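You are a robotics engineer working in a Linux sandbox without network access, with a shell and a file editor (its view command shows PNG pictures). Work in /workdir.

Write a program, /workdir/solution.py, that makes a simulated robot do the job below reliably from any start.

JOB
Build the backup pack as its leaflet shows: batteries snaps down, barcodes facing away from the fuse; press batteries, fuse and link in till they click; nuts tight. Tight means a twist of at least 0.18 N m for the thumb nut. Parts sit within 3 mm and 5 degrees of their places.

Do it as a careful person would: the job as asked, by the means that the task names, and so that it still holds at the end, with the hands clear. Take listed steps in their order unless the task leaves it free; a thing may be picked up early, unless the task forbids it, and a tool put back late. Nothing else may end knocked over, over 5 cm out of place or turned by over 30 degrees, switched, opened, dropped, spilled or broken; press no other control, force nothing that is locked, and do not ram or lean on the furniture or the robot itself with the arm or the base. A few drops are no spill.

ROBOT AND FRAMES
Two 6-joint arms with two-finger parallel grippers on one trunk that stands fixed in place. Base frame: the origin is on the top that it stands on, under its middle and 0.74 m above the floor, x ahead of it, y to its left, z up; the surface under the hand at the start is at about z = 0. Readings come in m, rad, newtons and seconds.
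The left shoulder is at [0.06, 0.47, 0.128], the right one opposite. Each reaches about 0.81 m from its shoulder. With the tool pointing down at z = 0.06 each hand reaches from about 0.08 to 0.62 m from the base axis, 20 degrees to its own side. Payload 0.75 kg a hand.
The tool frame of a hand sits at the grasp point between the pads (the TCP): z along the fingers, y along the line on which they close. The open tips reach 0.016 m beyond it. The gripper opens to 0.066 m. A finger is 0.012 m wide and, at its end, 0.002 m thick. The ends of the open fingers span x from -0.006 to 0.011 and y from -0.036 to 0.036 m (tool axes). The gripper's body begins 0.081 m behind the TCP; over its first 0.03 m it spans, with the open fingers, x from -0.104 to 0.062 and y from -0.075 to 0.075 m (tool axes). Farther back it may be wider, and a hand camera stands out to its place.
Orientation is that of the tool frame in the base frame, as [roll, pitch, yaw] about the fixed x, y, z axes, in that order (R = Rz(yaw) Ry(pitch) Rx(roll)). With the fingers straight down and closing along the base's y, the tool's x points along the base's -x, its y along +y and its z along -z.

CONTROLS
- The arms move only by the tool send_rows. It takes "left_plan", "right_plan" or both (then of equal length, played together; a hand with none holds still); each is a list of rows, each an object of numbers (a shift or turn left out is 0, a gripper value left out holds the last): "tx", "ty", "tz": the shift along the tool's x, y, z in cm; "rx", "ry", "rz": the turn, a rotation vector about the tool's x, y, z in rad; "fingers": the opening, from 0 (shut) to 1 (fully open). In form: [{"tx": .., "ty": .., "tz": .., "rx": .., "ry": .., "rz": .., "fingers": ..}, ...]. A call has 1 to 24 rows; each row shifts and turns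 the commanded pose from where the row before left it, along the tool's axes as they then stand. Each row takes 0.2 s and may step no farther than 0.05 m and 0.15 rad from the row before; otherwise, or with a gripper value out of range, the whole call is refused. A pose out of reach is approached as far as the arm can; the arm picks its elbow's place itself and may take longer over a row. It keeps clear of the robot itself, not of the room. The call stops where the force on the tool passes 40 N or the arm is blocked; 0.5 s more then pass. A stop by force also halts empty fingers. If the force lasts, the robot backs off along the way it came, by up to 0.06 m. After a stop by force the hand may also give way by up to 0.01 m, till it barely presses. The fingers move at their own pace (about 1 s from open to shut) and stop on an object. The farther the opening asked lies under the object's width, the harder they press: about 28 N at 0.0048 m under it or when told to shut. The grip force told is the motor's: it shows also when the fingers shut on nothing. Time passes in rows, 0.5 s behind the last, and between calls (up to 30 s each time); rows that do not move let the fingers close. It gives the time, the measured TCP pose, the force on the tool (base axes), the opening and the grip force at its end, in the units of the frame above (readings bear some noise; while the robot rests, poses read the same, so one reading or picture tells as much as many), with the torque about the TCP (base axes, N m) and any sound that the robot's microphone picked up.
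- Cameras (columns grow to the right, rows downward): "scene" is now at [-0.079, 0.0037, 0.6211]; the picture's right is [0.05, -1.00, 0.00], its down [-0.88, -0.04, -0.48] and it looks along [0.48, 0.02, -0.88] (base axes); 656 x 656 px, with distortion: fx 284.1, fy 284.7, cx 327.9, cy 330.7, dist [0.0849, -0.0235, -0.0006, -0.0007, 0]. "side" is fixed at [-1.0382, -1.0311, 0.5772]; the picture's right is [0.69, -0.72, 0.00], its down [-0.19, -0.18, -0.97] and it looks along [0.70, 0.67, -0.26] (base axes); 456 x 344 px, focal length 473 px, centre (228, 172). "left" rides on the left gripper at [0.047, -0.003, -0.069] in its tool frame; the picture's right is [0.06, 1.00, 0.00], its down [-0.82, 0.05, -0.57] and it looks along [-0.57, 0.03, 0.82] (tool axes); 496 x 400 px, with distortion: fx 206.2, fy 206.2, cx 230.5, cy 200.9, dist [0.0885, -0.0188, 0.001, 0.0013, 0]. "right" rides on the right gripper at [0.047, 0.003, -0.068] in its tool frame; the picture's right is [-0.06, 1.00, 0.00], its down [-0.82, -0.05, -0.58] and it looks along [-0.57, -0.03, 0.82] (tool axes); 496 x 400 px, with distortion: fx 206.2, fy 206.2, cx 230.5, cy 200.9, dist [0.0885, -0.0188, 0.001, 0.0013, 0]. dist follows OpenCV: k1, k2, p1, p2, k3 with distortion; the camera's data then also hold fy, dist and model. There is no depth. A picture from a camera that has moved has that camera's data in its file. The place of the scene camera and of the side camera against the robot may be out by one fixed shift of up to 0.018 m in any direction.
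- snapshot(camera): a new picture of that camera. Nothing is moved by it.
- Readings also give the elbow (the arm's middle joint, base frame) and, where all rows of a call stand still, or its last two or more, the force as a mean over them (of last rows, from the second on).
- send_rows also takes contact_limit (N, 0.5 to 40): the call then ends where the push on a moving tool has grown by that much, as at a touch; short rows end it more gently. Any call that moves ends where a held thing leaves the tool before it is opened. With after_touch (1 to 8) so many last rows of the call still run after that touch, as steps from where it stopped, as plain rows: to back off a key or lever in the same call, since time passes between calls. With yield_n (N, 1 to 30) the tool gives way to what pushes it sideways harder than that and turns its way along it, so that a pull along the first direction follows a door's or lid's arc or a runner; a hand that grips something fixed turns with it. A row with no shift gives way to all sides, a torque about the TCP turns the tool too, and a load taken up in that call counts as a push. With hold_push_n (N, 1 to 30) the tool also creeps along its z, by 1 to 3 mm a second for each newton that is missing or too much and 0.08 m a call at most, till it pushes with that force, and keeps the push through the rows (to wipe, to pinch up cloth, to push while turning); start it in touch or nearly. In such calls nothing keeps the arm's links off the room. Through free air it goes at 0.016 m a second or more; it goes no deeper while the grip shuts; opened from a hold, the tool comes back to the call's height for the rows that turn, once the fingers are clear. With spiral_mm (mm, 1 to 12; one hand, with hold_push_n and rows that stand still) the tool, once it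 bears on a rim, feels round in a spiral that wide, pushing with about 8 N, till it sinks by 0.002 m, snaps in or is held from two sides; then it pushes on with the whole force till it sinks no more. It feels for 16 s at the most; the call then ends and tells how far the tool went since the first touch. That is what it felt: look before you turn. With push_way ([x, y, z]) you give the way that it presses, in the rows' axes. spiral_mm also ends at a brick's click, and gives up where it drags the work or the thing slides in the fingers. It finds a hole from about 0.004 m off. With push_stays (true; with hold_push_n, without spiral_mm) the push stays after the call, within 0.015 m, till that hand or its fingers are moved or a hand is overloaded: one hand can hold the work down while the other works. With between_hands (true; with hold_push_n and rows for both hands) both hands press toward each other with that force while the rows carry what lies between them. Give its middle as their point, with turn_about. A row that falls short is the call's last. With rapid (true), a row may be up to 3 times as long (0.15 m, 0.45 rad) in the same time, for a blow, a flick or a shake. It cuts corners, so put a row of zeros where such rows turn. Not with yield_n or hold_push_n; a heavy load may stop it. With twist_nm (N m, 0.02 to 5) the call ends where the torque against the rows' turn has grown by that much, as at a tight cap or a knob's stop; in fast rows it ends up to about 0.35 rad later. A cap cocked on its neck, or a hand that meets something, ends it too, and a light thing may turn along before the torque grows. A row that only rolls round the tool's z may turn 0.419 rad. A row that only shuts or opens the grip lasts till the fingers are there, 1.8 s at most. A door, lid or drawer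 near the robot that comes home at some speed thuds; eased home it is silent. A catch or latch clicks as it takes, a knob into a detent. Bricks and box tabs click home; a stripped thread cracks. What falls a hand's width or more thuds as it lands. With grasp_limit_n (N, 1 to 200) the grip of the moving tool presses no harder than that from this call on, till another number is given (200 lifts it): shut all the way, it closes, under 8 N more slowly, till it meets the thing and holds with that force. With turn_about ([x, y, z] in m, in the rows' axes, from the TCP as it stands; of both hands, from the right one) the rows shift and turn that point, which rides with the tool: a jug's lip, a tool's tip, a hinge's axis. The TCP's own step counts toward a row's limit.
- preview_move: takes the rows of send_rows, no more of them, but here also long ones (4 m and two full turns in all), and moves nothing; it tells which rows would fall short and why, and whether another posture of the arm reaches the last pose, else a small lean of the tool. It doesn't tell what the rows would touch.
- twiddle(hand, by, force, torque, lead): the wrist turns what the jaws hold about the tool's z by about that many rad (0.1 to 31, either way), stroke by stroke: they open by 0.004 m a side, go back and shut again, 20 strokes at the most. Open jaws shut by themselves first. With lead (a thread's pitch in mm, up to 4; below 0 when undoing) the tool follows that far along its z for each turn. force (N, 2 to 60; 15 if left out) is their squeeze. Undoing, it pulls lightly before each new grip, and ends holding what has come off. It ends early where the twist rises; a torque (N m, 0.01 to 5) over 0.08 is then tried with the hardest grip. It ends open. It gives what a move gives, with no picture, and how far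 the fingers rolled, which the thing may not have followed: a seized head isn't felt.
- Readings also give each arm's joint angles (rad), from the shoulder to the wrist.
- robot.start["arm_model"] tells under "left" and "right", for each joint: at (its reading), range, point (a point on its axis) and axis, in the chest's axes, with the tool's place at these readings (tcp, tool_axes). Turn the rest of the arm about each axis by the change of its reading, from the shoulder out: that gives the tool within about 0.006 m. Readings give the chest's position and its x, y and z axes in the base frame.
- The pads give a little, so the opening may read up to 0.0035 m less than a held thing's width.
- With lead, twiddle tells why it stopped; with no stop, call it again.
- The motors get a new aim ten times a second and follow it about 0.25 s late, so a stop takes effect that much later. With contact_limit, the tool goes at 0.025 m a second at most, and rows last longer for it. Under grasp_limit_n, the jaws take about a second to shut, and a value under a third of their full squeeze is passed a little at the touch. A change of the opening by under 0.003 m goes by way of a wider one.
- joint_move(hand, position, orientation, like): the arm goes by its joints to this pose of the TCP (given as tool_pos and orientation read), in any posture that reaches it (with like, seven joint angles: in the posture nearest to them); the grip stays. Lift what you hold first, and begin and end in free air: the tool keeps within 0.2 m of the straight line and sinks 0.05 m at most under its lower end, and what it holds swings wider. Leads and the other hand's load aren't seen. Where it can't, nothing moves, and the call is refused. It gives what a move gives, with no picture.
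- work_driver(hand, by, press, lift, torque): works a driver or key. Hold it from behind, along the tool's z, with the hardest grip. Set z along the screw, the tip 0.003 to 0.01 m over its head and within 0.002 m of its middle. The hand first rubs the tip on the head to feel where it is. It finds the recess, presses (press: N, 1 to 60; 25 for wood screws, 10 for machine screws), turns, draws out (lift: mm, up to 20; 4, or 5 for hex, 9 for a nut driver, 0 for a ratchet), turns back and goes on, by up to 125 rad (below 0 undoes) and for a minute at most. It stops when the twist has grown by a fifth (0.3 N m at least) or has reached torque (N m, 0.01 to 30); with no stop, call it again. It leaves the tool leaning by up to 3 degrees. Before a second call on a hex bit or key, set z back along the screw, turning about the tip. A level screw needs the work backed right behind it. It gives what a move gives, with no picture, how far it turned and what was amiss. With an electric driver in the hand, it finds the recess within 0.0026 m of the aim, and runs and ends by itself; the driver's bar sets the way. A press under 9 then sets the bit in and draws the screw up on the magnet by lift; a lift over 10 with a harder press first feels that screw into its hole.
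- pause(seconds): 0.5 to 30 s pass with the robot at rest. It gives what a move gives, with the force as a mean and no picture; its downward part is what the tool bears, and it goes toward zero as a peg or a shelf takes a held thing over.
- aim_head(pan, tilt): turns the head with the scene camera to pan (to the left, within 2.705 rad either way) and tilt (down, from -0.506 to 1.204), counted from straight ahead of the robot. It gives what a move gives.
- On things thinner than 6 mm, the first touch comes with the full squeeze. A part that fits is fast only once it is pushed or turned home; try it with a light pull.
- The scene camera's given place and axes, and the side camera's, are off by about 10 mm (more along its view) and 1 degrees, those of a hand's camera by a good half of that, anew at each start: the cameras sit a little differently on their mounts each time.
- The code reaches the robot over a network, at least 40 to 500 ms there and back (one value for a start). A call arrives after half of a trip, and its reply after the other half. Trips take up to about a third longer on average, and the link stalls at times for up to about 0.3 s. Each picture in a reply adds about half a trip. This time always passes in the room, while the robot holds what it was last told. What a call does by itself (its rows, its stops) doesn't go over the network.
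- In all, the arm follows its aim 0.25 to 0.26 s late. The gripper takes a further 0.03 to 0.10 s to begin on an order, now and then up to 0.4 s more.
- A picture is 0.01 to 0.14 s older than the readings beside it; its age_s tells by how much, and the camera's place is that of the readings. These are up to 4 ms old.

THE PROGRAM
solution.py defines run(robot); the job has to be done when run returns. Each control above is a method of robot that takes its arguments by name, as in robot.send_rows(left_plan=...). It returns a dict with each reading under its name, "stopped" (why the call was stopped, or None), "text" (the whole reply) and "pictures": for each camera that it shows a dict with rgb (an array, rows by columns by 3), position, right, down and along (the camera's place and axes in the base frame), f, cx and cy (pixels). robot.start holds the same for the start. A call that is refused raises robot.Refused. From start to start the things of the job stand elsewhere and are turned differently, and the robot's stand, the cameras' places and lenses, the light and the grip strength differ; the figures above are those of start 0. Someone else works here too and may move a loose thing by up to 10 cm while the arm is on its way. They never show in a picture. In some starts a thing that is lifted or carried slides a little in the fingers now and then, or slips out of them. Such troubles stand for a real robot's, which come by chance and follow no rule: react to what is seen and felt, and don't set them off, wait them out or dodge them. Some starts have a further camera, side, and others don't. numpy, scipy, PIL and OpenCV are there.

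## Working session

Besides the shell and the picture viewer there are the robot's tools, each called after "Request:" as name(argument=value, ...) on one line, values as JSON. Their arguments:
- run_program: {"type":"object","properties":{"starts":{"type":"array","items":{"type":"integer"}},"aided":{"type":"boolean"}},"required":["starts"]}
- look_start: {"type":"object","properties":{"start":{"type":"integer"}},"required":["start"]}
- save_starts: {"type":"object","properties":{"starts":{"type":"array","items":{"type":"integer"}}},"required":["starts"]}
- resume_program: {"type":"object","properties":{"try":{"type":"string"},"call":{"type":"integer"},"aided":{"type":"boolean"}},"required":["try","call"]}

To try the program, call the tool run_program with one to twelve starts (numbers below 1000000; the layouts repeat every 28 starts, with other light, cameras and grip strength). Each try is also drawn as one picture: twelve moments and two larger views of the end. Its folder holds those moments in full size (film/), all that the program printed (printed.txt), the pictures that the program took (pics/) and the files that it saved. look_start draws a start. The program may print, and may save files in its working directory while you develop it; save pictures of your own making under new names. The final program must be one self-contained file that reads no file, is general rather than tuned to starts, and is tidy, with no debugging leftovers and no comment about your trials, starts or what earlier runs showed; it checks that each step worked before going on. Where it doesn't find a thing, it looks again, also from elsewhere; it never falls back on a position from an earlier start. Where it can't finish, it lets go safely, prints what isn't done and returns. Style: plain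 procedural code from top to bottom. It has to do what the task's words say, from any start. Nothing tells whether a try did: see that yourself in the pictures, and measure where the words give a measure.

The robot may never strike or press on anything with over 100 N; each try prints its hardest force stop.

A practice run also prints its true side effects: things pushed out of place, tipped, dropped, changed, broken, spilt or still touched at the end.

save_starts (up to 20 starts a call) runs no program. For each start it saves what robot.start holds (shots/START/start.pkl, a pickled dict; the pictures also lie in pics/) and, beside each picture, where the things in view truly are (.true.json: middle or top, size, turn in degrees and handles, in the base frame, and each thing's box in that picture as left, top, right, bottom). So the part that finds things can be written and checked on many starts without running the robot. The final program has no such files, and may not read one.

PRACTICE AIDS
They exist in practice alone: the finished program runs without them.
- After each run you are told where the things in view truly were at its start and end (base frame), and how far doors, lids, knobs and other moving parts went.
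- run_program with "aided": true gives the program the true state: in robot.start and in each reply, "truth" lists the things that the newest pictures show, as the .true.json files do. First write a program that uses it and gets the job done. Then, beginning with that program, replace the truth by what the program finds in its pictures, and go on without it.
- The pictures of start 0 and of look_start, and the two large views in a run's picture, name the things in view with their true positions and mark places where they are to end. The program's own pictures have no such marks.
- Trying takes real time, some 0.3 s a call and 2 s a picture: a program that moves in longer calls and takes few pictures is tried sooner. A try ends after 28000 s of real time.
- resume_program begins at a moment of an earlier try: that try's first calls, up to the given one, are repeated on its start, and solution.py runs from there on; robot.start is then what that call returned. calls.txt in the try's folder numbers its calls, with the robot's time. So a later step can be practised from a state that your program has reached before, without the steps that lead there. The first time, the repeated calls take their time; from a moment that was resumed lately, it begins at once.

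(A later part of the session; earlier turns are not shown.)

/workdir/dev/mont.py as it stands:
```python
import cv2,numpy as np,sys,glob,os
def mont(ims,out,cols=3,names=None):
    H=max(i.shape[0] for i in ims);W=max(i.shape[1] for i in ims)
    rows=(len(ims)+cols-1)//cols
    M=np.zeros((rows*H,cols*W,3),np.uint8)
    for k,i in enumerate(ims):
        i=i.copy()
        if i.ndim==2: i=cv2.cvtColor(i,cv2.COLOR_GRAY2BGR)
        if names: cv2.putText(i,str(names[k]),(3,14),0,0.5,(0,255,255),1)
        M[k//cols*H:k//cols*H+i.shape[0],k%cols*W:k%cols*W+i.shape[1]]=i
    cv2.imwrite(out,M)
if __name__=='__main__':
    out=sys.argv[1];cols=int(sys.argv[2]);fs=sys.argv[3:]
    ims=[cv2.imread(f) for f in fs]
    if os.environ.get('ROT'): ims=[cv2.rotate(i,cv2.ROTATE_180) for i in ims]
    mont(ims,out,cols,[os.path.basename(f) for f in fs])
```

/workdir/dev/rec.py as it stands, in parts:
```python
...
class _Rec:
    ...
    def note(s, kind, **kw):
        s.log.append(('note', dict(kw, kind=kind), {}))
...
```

Request:
run_program(starts=[4,5], aided=true)

```text
start 4: the program ran to its end; ended at 170 s after 190 calls; force stops 0; side effects: none; picture: runs/005_start4/film.png
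truly, at the start (base frame, m): backup pack base middle [0.172, 0.007, 0.043], turned -78.0 degrees; clamp plate middle [0.179, -0.235, 0.028], turned -93.0 degrees; backup battery middle [0.194, 0.347, 0.032], turned -88.0 degrees; backup battery middle [0.196, 0.287, 0.032], turned 92.0 degrees; backup battery middle [0.198, 0.227, 0.032], turned -88.0 degrees; backup battery middle [0.139, 0.345, 0.032], turned 92.0 degrees; backup battery middle [0.141, 0.285, 0.032], turned -88.0 degrees; backup battery middle [0.143, 0.225, 0.032], turned -88.0 degrees; thumb nut middle [0.112, -0.262, 0.016], turned 87.0 degrees; thumb nut middle [0.11, -0.309, 0.016], turned 87.0 degrees; fuse carrier middle [0.117, -0.162, 0.025], turned -93.0 degrees; link plug middle [0.114, -0.214, 0.027], turned 87.0 degrees; backup pack leaflet middle [0.39, 0.035, 0.133], turned -88.0 degrees; clamp board middle [0.146, -0.233, 0.009], turned -93.0 degrees; battery board middle [0.161, 0.286, 0.011], turned -88.0 degrees; vacuum head leaflet middle [0.621, 0.02, 0.133], turned -90.0 degrees
truly, at the end (base frame, m): backup pack base middle [0.172, 0.007, 0.043], turned -78.0 degrees; clamp plate middle [0.179, -0.235, 0.028], turned -93.0 degrees; backup battery middle [0.194, 0.347, 0.032], turned -88.0 degrees; backup battery middle [0.196, 0.287, 0.032], turned 92.0 degrees; backup battery middle [0.198, 0.227, 0.032], turned -88.0 degrees; backup battery middle [0.139, 0.345, 0.032], turned 92.0 degrees; backup battery middle [0.141, 0.285, 0.032], turned -88.0 degrees; backup battery middle [0.143, 0.225, 0.032], turned -88.0 degrees; thumb nut middle [0.112, -0.262, 0.016], turned 87.0 degrees; thumb nut middle [0.11, -0.309, 0.016], turned 87.0 degrees; fuse carrier middle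 [0.117, -0.162, 0.025], turned -93.0 degrees; link plug middle [0.114, -0.214, 0.027], turned 87.0 degrees; battery board middle [0.161, 0.286, 0.011], turned -88.0 degrees; clamp board middle [0.146, -0.233, 0.009], turned -93.0 degrees; yellow t-shirt middle [0.315, 0.519, 0.011], its own corners (two of the hem, then the upper outer ends) [[0.435, 0.543, 0.013], [0.433, 0.478, 0.009], [0.347, 0.449, 0.009], [0.348, 0.592, 0.011]], the middle of its top edge [0.44, 0.522, 0.008], 27% lying open; teal t-shirt middle [0.365, -0.481, 0.011], its own corners (two of the hem, then the upper outer ends) [[0.485, -0.457, 0.013], [0.483, -0.522, 0.009], [0.397, -0.551, 0.009], [0.398, -0.408, 0.011]], the middle of its top edge [0.49, -0.478, 0.008], 28% lying open
OUT [0.14  0.35  0.085] None ["left hand out of reach, approached as far as the arm can: row 3 (row 3: the arm would meet the robot's body; short by 0.004 m and 0.0 rad)"]

start 5: the program ran to its end; ended at 180 s after 190 calls; force stops 0; side effects: none; picture: runs/005_start5/film.png
truly, at the start (base frame, m): backup pack base middle [0.159, -0.006, 0.043], turned -73.0 degrees; clamp plate middle [0.185, -0.252, 0.028], turned -95.0 degrees; backup battery middle [0.189, 0.351, 0.032], turned -86.0 degrees; backup battery middle [0.193, 0.291, 0.032], turned 94.0 degrees; backup battery middle [0.197, 0.232, 0.032], turned -86.0 degrees; backup battery middle [0.135, 0.348, 0.032], turned 94.0 degrees; backup battery middle [0.138, 0.288, 0.032], turned -86.0 degrees; backup battery middle [0.142, 0.228, 0.032], turned -86.0 degrees; thumb nut middle [0.118, -0.276, 0.016], turned 85.0 degrees; thumb nut middle [0.114, -0.323, 0.016], turned 85.0 degrees; fuse carrier middle [0.126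, -0.177, 0.025], turned -95.0 degrees; link plug middle [0.122, -0.229, 0.027], turned 85.0 degrees; backup pack leaflet middle [0.389, 0.022, 0.133], turned -86.0 degrees; yellow t-shirt middle [0.315, 0.519, 0.011], its own corners (two of the hem, then the upper outer ends) [[0.435, 0.543, 0.013], [0.433, 0.478, 0.009], [0.347, 0.449, 0.009], [0.348, 0.592, 0.011]], the middle of its top edge [0.44, 0.522, 0.008], 27% lying open; vacuum head leaflet middle [0.621, 0.02, 0.133], turned -90.0 degrees; battery board middle [0.158, 0.289, 0.011], turned -86.0 degrees
truly, at the end (base frame, m): backup pack base middle [0.159, -0.006, 0.043], turned -73.0 degrees; clamp plate middle [0.185, -0.252, 0.028], turned -95.0 degrees; backup battery middle [0.189, 0.351, 0.032], turned -86.0 degrees; backup battery middle [0.193, 0.291, 0.032], turned 94.0 degrees; backup battery middle [0.197, 0.232, 0.032], turned -86.0 degrees; backup battery middle [0.135, 0.348, 0.032], turned 94.0 degrees; backup battery middle [0.138, 0.288, 0.032], turned -86.0 degrees; backup battery middle [0.142, 0.228, 0.032], turned -86.0 degrees; thumb nut middle [0.118, -0.276, 0.016], turned 85.0 degrees; thumb nut middle [0.114, -0.323, 0.016], turned 85.0 degrees; fuse carrier middle [0.126, -0.177, 0.025], turned -95.0 degrees; link plug middle [0.122, -0.229, 0.027], turned 85.0 degrees; clamp board middle [0.152, -0.249, 0.009], turned -95.0 degrees; battery board middle [0.158, 0.289, 0.011], turned -86.0 degrees; yellow t-shirt middle [0.315, 0.519, 0.011], its own corners (two of the hem, then the upper outer ends) [[0.435, 0.543, 0.013], [0.433, 0.478, 0.009], [0.347, 0.449, 0.009], [0.348, 0.592, 0.011]], the middle of its top edge [0.44, 0.522, 0.008], 27% lying open; backup pack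 leaflet middle [0.389, 0.022, 0.133], turned -86.0 degrees
OUT [0.14  0.35  0.085] None ["left hand out of reach, approached as far as the arm can: row 3 (row 3: the arm would meet the robot's body; short by 0.004 m and 0.0 rad)"]
```

```bash
cd /workdir; cat > dev/tools.py <<'EOF'
import pickle,numpy as np,cv2,glob,sys
sys.path.insert(0,'/workdir/dev')
from mont import mont
from scipy.spatial.transform import Rotation as Rot
np.set_printoptions(precision=4,suppress=True,linewidth=200)
def load(run):
    f=glob.glob(f'/workdir/runs/{int(run):03d}_*/log.pkl')[0]
    return pickle.load(open(f,'rb'))
def unpack(p):
    p=dict(p); p['rgb']=cv2.imdecode(p.pop('png'),1); return p
def views(run):
    """(tag, hand, picture, last reading, note)"""
    L=load(run); out=[]; last=L[0][2]; note={}
    for n,kw,r in L[1:]:
        if n=='note': note=kw
        elif n=='snapshot':
            c=kw['camera']; out.append((note.get('tag'),c,unpack(r['pictures'][c]),last,note))
        elif 'left_tool_pos' in r: last=r
    return out
def bgr(p,g=1.0):
    i=p['rgb'][:,:,::-1].copy()
    return (255*(i/255.)**g).astype(np.uint8)
EOF
cat > dev/k1.py <<'EOF'
from tools import *
from scipy.optimize import least_squares
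def R(a,t): return Rot.from_euler(a,t).as_matrix()
def fk(h,q):
    s=1 if h=='right' else -1
    M=R('z',s*q[0])@R('y',q[1]); p=np.array([0.06,-s*0.47,0.128])+M@[0.05955,0,0.3]
    M=M@R('y',q[2]-np.pi/2); p=p+M@[0.3,0,0]
    M=M@R('x',s*q[3])@R('y',q[4]); p=p+M@[0.1997,0,0]
    return p,M@R('x',s*q[5])@R('y',np.pi/2)
def ik(h,p,M,q0):
    def f(q):
        a,b=fk(h,q); return np.r_[a-p,Rot.from_matrix(b@M.T).as_rotvec()*.3]
    return least_squares(f,q0).x
L=load(int(sys.argv[1])); last=None; pc={}
for n,kw,r in L[1:]:
    if n=='send_rows': last=r
    if n=='note' and kw['tag']!='fingers':
        h=kw['h']; q=np.delete(last[h+'_joint angles'],2); c=ik(h,kw['p'],kw['R'],q)
        print(h[0],'dc',np.round((c-pc.get(h,c))*1000).astype(int),'\terr',np.round((q-c)*1000).astype(int),'\t',np.round((last[h+'_tool_pos']-kw['p'])*1000,1),last[h+'_contact_force']); pc[h]=c
EOF
cd dev; python3 k1.py 5 | sed -n 4,100p
```

```text
l dc [ 293 -298  103    0  195  293] 	err [ -6   7  -4   2  -5 -15] 	 [ 2.2 -1.1 -0.2] [1.4, -1.0, -0.5]
l dc [197 -85 100   0 -15 197] 	err [ -6   5  -8  -2   3 -13] 	 [ 2.2 -0.9  1.1] [-0.3, -0.7, 0.9]
l dc [ 142    5  105    0 -111  142] 	err [-12  -1  -6  -3   4 -15] 	 [3.  0.1 1.6] [0.7, -1.7, -0.4]
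l dc [ -88  202 -203    0    1  612] 	err [ 3 -6 10 -5 -4 -6] 	 [-0.8  2.3 -1.4] [-0.7, 1.8, -0.7]
l dc [-122 -173  182    0   -9  678] 	err [ 8  5 -8 -9 -2 -1] 	 [ 1.4 -2.6  1. ] [0.6, -1.4, 0.5]
l dc [   68   -20   -59     0    79 -1432] 	err [-4  4 13 -7 -8 10] 	 [ 0.7  3.3 -4.2] [-0.4, -1.1, -1.6]
l dc [  -68     1    35     0   -37 -1568] 	err [ 6 -1 -2 -7 -6 12] 	 [ 0.5 -1.8  0.7] [-0.4, -0.5, -0.1]
l dc [ -17   51  -39    0  -13 -917] 	err [  6 -11  14 -10  -5  15] 	 [-1.1  3.  -1.8] [-0.9, 1.3, -0.6]
l dc [ -77   40  -32    0   -8 -777] 	err [ 3 -6 12 -7 -6  5] 	 [-0.8  2.3 -1.8] [-1.4, 0.9, -0.7]
l dc [  37 -284  245    0   39   37] 	err [-11  20 -17  -7 -15 -11] 	 [ 6.8 -5.1  2. ] [1.4, -0.8, -0.4]
l dc [  81  225 -199    0  -26 1581] 	err [ 1 -6 19 -5  2 -2] 	 [-2.5  5.8 -3.6] [0.1, 0.9, -0.2]
l dc [  80   84 -176    0   92 1680] 	err [-1 -3 17  0  3 -1] 	 [-2.2  5.2 -4.1] [-0.9, 1.3, -0.9]
l dc [ 162  589 -723    0  134  162] 	err [-2  0 26  0 -6 -4] 	 [-0.6  5.5 -7.1] [-0.6, 2.1, -0.4]
l dc [  27  164 -284    0  120   27] 	err [-1  2 26  0 -7 -3] 	 [-0.1  4.3 -8.4] [0.0, 2.7, -0.2]
l dc [-135  104   -6  280   17 -172] 	err [  5  -3  22  -9 -12  10] 	 [-1.6  3.4 -5.6] [-0.4, 1.2, -0.3]
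l dc [  92 -203  296 -280 -208 -671] 	err [-4 33 -7  3  9  6] 	 [  1.2   0.7 -12.6] [0.9, -2.8, -0.2]
l dc [  33   55  -85    0   30 -667] 	err [-2  3 19 -2  0 15] 	 [ 0.1  5.5 -6.4] [-0.8, 2.9, -1.5]
l dc [  31   59  -93    0   35 2131] 	err [ -3   4  22   0  -4 -11] 	 [-0.1  5.  -7.4] [-0.2, 4.0, 0.1]
l dc [   0    0    0    0    0 -600] 	err [-1  7 15 -2  1 13] 	 [ 0.2  4.3 -7.7] [0.2, 1.3, -0.6]
l dc [   0   33   68    0 -100    0] 	err [-1  0 10 -3  0  9] 	 [ 0.3  2.7 -2.6] [0.6, 0.1, 0.0]
l dc [-81  34 -57   0  23 -81] 	err [ 5  1 21 -3 -4 10] 	 [-2.6  5.  -6.7] [-1.1, 2.4, -0.5]
l dc [ 20 -41 -53   0  93  20] 	err [ 0 28 17 -3 -3 -1] 	 [ -0.5   4.9 -18.7] [0.1, -0.1, -1.6]
l dc [-3  1 -2  0  1 -3] 	err [ 3 27 17 -3 -3  2] 	 [ -1.9   4.4 -17.9] [0.9, 0.1, -1.9]
l dc [-3  1 -2  0  1 -3] 	err [ 6 25 20 -3 -2  5] 	 [ -3.5   4.7 -17.5] [1.0, 0.2, -0.5]
l dc [-3  2 -2  0  1 -3] 	err [ 8 24 17 -3 -3  6] 	 [ -4.4   3.5 -15.7] [-0.2, 1.3, -0.6]
l dc [-3  2 -3  0  1 -3] 	err [ 7 20 18 -3 -3  5] 	 [ -4.    3.9 -15.6] [-0.9, 0.7, 0.1]
l dc [-3  2 -3  0  1 -3] 	err [ 8 18 16 -3  0  5] 	 [ -4.4   3.4 -14.3] [0.6, 2.2, -1.4]
l dc [-3  2 -3  0  1 -3] 	err [ 8 17 18 -3 -1  6] 	 [ -4.3   3.5 -13.7] [-0.3, 1.7, -0.2]
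l dc [ 3 -2  3  0 -1  3] 	err [ 5 18 11 -3  0  3] 	 [ -2.6   2.9 -12.9] [0.1, 0.3, -1.2]
l dc [ 3 -2  3  0 -1  3] 	err [ 2 20  9 -3  1  0] 	 [ -1.1   2.8 -12.7] [0.6, 0.7, 0.0]
l dc [ 3 -2  3  0 -1  3] 	err [-1 22  6 -3  1 -3] 	 [  0.4   2.7 -12.7] [1.4, -2.1, 0.4]
l dc [ 3 -2  2  0 -1  3] 	err [-4 23  4 -3  0 -6] 	 [  1.9   2.6 -12.7] [0.8, -2.4, -0.8]
l dc [ 3 -1  2  0 -1  3] 	err [-4 25  3 -3  1 -5] 	 [  1.5   2.  -12.9] [1.7, -3.3, -0.5]
l dc [ 3 -1  2  0 -1  3] 	err [-3 26  3 -2  0 -7] 	 [  1.9   2.1 -13.4] [0.7, -3.4, -0.2]
l dc [ 3 -1  2  0 -1  3] 	err [-3 28  4 -2 -1 -4] 	 [  1.3   2.  -14. ] [0.6, -2.7, -0.4]
l dc [ 3 -1  2  0 -1  3] 	err [-4 29  6 -2 -1 -6] 	 [  1.7   2.6 -15.4] [0.9, -3.2, 0.5]
l dc [ 3 -1  2  0 -1  3] 	err [-3 29  4 -2  0 -5] 	 [  1.9   2.1 -15.3] [1.5, -3.5, -1.0]
l dc [ 3 -1  2  0 -1  3] 	err [-3 29  8 -2 -3 -5] 	 [  1.4   2.6 -15.5] [0.2, -3.0, 0.8]
l dc [ 3 -1  2  0 -1  3] 	err [-4 28  5 -2 -2 -6] 	 [  2.1   2.5 -15.4] [1.0, -1.4, 0.4]
l dc [ 3 -1  2  0 -1  3] 	err [-4 30  3 -2 -1 -4] 	 [  1.7   2.1 -14.9] [1.0, -2.7, -0.2]
l dc [-3  1 -2  0  1 -3] 	err [-1 28  6 -2 -2 -1] 	 [  0.    2.4 -15. ] [1.9, -4.3, -0.2]
l dc [-3  1 -2  0  1 -3] 	err [ 2 25  9 -2 -3  2] 	 [ -1.5   2.4 -14.9] [0.7, -2.4, -0.2]
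l dc [-3  1 -2  0  1 -3] 	err [ 5 23 11 -2 -4  5] 	 [ -3.    2.5 -14.8] [0.0, -0.9, -0.3]
l dc [-3  1 -2  0  1 -3] 	err [ 7 22 13 -2 -3  7] 	 [ -3.4   2.9 -14.7] [-0.9, -0.6, -0.5]
l dc [-3  1 -2  0  1 -3] 	err [ 8 21 16 -2 -4  6] 	 [ -3.9   3.2 -14.4] [-0.6, -0.9, -1.4]
l dc [-3  1 -2  0  1 -3] 	err [ 6 19 17 -2 -3  6] 	 [ -3.5   3.8 -14. ] [-0.2, 1.2, -0.4]
l dc [-1 -5  8  0 -3 -1] 	err [ 7 23  9 -2  1  7] 	 [ -3.4   2.1 -13.9] [0.0, -0.7, -0.9]
l dc [-1 -5  8  0 -3 -1] 	err [ 8 28  3 -2  0  6] 	 [ -3.4   0.8 -14.8] [0.8, -3.7, -0.5]
l dc [-1 -5  8  0 -3 -1] 	err [ 7 29  2 -2  1  5] 	 [ -3.1   0.8 -14.9] [1.0, -3.1, 0.1]
l dc [-1 -5  8  0 -3 -1] 	err [ 7 29  3 -2  1  3] 	 [ -3.    0.9 -15.2] [1.0, -2.9, 0.0]
l dc [-1 -5  8  0 -3 -1] 	err [ 6 30  5 -2  0  4] 	 [ -2.9   1.3 -15.1] [0.2, -4.2, 0.1]
l dc [-1 -5  8  0 -3 -1] 	err [ 5 30  3 -2  0  4] 	 [ -2.6   1.2 -14.7] [-1.1, -3.2, -0.3]
l dc [ 1  5 -8  0  3  1] 	err [ 4 23 12 -2 -3  3] 	 [ -2.6   2.8 -14.6] [0.4, -1.0, -0.1]
l dc [ 1  5 -8  0  3  1] 	err [ 3 17 19 -2 -3  2] 	 [ -2.7   4.2 -13.7] [0.4, 0.6, -0.5]
l dc [ 1  5 -8  0  3  1] 	err [ 3 12 20 -2 -2  2] 	 [ -2.5   4.5 -11.5] [-0.4, 1.1, -0.7]
l dc [ 1  5 -8  0  3  1] 	err [ 2  7 19 -2 -3  1] 	 [-1.8  4.5 -9.4] [-0.1, 1.3, 0.0]
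l dc [ 1  5 -8  0  3  1] 	err [ 1  4 19 -2 -3  0] 	 [-1.3  4.3 -7.2] [-0.9, 2.8, -0.3]
l dc [ 1  5 -8  0  3  1] 	err [ 0  4 18 -2 -5 -1] 	 [-1.   4.3 -7.8] [-0.1, 3.2, -0.8]
l dc [ 1  5 -8  0  3  1] 	err [-1  4 19 -2 -3 -2] 	 [-0.7  4.8 -7.5] [-1.1, 3.0, -0.8]
l dc [ 1  5 -9  0  3  1] 	err [-2  2 21 -2 -2 -3] 	 [-0.1  5.1 -7.5] [-1.6, 2.9, -0.3]
l dc [ 1  5 -9  0  3  1] 	err [-3  5 18 -2 -5 -4] 	 [ 0.3  4.4 -8.3] [-0.9, 3.2, -0.1]
l dc [ 1  5 -9  0  3  1] 	err [-3  4 19 -2 -2 -4] 	 [ 0.6  4.5 -7.4] [-0.6, 3.2, -0.4]
l dc [ 1  5 -9  0  3  1] 	err [-2  2 21 -2 -3 -4] 	 [ 0.1  5.2 -7.2] [-0.2, 3.1, -0.6]
l dc [ 1  5 -9  0  3  1] 	err [-3  4 18 -2 -1 -5] 	 [ 0.6  4.5 -7.4] [-0.6, 3.2, -0.6]
l dc [-1 -5  9  0 -3 -1] 	err [-2 11  7 -2  2 -4] 	 [ 0.6  2.9 -7.3] [-0.9, 1.0, 1.0]
l dc [-1 -5  9  0 -3 -1] 	err [-1 16  4 -2  1 -3] 	 [ 0.5  1.5 -8.5] [-0.2, -1.4, 0.3]
l dc [-1 -5  9  0 -3 -1] 	err [-1 21  3 -2  2 -3] 	 [  0.1   1.5 -10.6] [0.2, -0.9, 0.8]
l dc [-1 -5  9  0 -3 -1] 	err [ 0 25  1 -2  1 -2] 	 [ -0.3   1.1 -12.6] [0.3, -2.2, 0.6]
l dc [-1 -5  9  0 -3 -1] 	err [ 1 30  4 -2  1 -1] 	 [ -1.    1.6 -15.3] [0.4, -3.6, -1.1]
l dc [-1 -5  8  0 -3 -1] 	err [ 2 30  3 -2  0  0] 	 [ -1.4   1.3 -15.5] [0.1, -3.3, 0.8]
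l dc [ 0 -1 -3  0  4  0] 	err [ 2 29  7 -2 -4  0] 	 [ -1.3   1.6 -16.5] [0.3, -2.6, 0.4]
l dc [ 0 -1 -3  0  4  0] 	err [ 2 28 11 -2 -3  0] 	 [ -1.4   2.6 -17.2] [0.3, -2.0, -0.9]
l dc [ 0 -1 -3  0  4  0] 	err [ 2 29 14 -2 -6  0] 	 [ -1.6   3.  -18.2] [0.9, -1.9, -0.1]
l dc [ 0 -1 -3  0  4  0] 	err [ 2 29 18 -2 -5  0] 	 [ -2.    3.7 -19.3] [0.7, -0.9, -0.9]
l dc [ 0 -1 -3  0  4  0] 	err [ 2 30 18 -2 -3  0] 	 [ -2.    4.2 -19.2] [-0.7, -0.1, -0.4]
l dc [ 0 -1 -3  0  4  0] 	err [ 2 29 19 -2 -3  0] 	 [ -2.    4.4 -19.3] [0.6, -0.7, -1.4]
l dc [ 0  1  3  0 -4  0] 	err [ 2 28 15 -2  1  0] 	 [ -1.9   4.2 -17.5] [1.5, -0.2, -0.6]
l dc [ 0  1  3  0 -4  0] 	err [ 2 25 12 -2  1  0] 	 [ -1.9   3.1 -16. ] [-0.2, -2.0, -1.6]
l dc [ 0  1  3  0 -4  0] 	err [ 2 24  8 -2  3  0] 	 [ -1.8   2.6 -14.4] [0.1, -2.0, -0.7]
l dc [ 0  1  3  0 -4  0] 	err [ 2 23  5 -2  1  0] 	 [ -1.3   1.4 -12.7] [0.5, -2.7, -0.7]
l dc [ 0  1  3  0 -4  0] 	err [ 2 22  2 -2  3  0] 	 [ -1.2   1.1 -11.4] [0.2, -1.9, 0.4]
l dc [ 0  1  3  0 -4  0] 	err [ 2 21  8 -2 -2  0] 	 [ -1.4   1.7 -12.4] [-0.3, -2.2, -0.2]
l dc [ 0  1  3  0 -4  0] 	err [ 2 20  5 -2  0  0] 	 [ -1.3   1.4 -11.1] [1.0, -2.3, 0.4]
l dc [ 0  1  3  0 -4  0] 	err [ 2 19  3 -2  2  0] 	 [-1.2  1.2 -9.6] [1.6, -2.2, 0.7]
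l dc [ 0  1  3  0 -4  0] 	err [ 2 18  5 -2  2  0] 	 [-1.4  1.8 -9.9] [0.7, -2.5, 0.2]
l dc [ 0  1  3  0 -4  0] 	err [ 2 17  4 -2  2  0] 	 [-1.3  1.5 -8.8] [0.9, -0.6, -0.6]
l dc [ 0  1  3  0 -4  0] 	err [ 2 15  1 -2  3  0] 	 [-1.   1.  -7.6] [0.7, -2.2, 0.8]
l dc [ 0  1  3  0 -4  0] 	err [ 2 14 -1 -2  4  0] 	 [-0.9  0.6 -6.2] [-0.2, -0.9, 1.1]
l dc [ 0 -1 -3  0  4  0] 	err [ 2 15  4 -2 -1  0] 	 [-1.2  1.1 -8.2] [0.4, -1.7, 1.0]
l dc [ 0 -1 -3  0  4  0] 	err [ 2 17  7 -2 -1  0] 	 [-1.4  1.6 -9.8] [-0.2, -0.8, -0.8]
l dc [ 0 -1 -3  0  4  0] 	err [ 2 18 10 -2 -2  0] 	 [ -1.6   2.8 -11.3] [0.6, -0.3, 0.0]
l dc [ 0 -1 -3  0  4  0] 	err [ 2 17 13 -2 -3  0] 	 [ -1.8   3.3 -12.5] [-0.2, 0.1, -0.6]
l dc [ 0 -1 -3  0  4  0] 	err [ 2 18 17 -2 -4  0] 	 [ -2.1   4.  -13.8] [-0.8, 1.3, -1.5]
l dc [ 0 -1 -3  0  4  0] 	err [ 2 19 20 -2 -7  0] 	 [ -2.2   4.2 -15.2] [-0.8, -0.4, -0.6]
l dc [ -71 -346  378    0  -32  -71] 	err [ 5 25 -4 -2 -1  5] 	 [-1.2 -2.4 -9.2] [0.2, -2.5, 0.6]
l dc [-655 -437  310    0  127 -655] 	err [5 8 2 0 2 5] 	 [-0.9 -1.2 -2.7] [1.1, -1.5, 0.7]
r dc [ -96   86  333    0 -419  -96] 	err [  4 -15  -7   5   4   0] 	 [0.7 2.9 6.2] [-1.2, -0.3, 0.5]
```

```bash
cd /workdir/dev; python3 -c "
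from tools import *
V=[v for v in views(6) if v[0]=='fingers']
print([v[3][v[1]+'_grip_width'] for v in V])
ims=[cv2.resize(cv2.rotate(bgr(v[2],0.5),cv2.ROTATE_180),None,fx=1.5,fy=1.5,interpolation=cv2.INTER_CUBIC)[:420] for v in [V[0],V[2],V[3],V[4],V[6],V[8]]]
mont(ims,'../tmp/a.png',2)
"
```

```text
Traceback (most recent call last):
  File "<string>", line 3, in <module>
    V=[v for v in views(6) if v[0]=='fingers']
                  ~~~~~^^^
  File "/workdir/dev/tools.py", line 13, in views
    L=load(run); out=[]; last=L[0][2]; note={}
  File "/workdir/dev/tools.py", line 7, in load
    f=glob.glob(f'/workdir/runs/{int(run):03d}_*/log.pkl')[0]
      ~~~~~~~~~~~~~~~~~~~~~~~~~~~~~~~~~~~~~~~~~~~~~~~~~~~~^^^
IndexError: list index out of range
```

View /workdir/tmp/a.png

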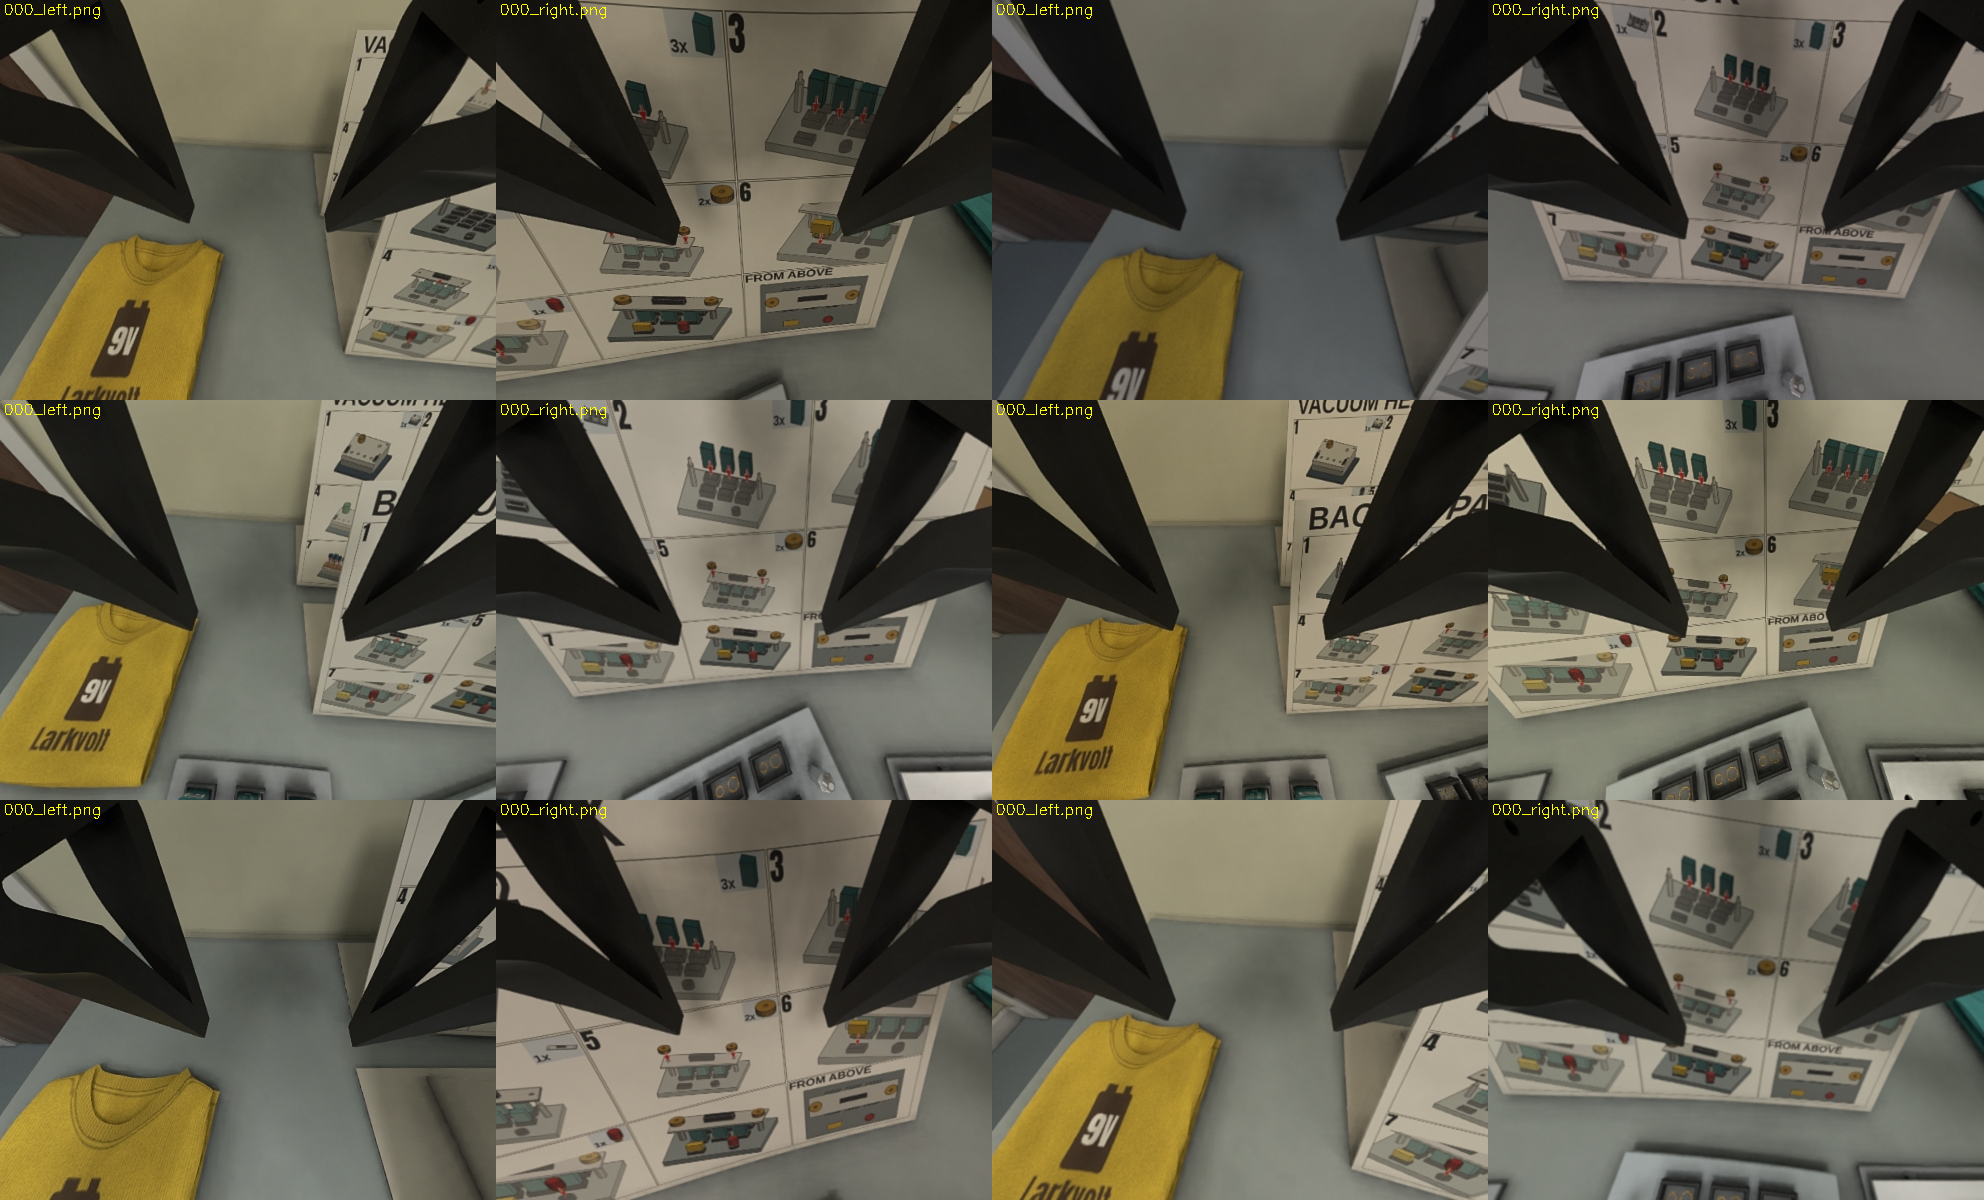

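```bash
cd /workdir/dev; ls ../runs; sed -i "s|    f=glob.glob.*|    a,_,b=str(run).partition('_'); f=sorted(glob.glob(f'/workdir/runs/{int(a):03d}_start{b or \"*\"}/log.pkl'))[0]|" tools.py; rm ../tmp/a.png; python3 -c "
from tools import *
V=[v for v in views('5_5') if v[0]=='fingers']
print([v[3][v[1]+'_grip_width'] for v in V])
ims=[cv2.resize(cv2.rotate(bgr(v[2],0.5),cv2.ROTATE_180),None,fx=1.5,fy=1.5,interpolation=cv2.INTER_CUBIC)[:420] for v in [V[0],V[2],V[3],V[4],V[6],V[8]]]
mont(ims,'../tmp/a.png',2)
"
```

```text
003_start0
004_start0
005_start4
005_start5
[0.066, 0.05, 0.0331, 0.0172, 0.0, 0.0658, 0.0661, 0.0501, 0.033, 0.0171, 0.0003, 0.0659]
```

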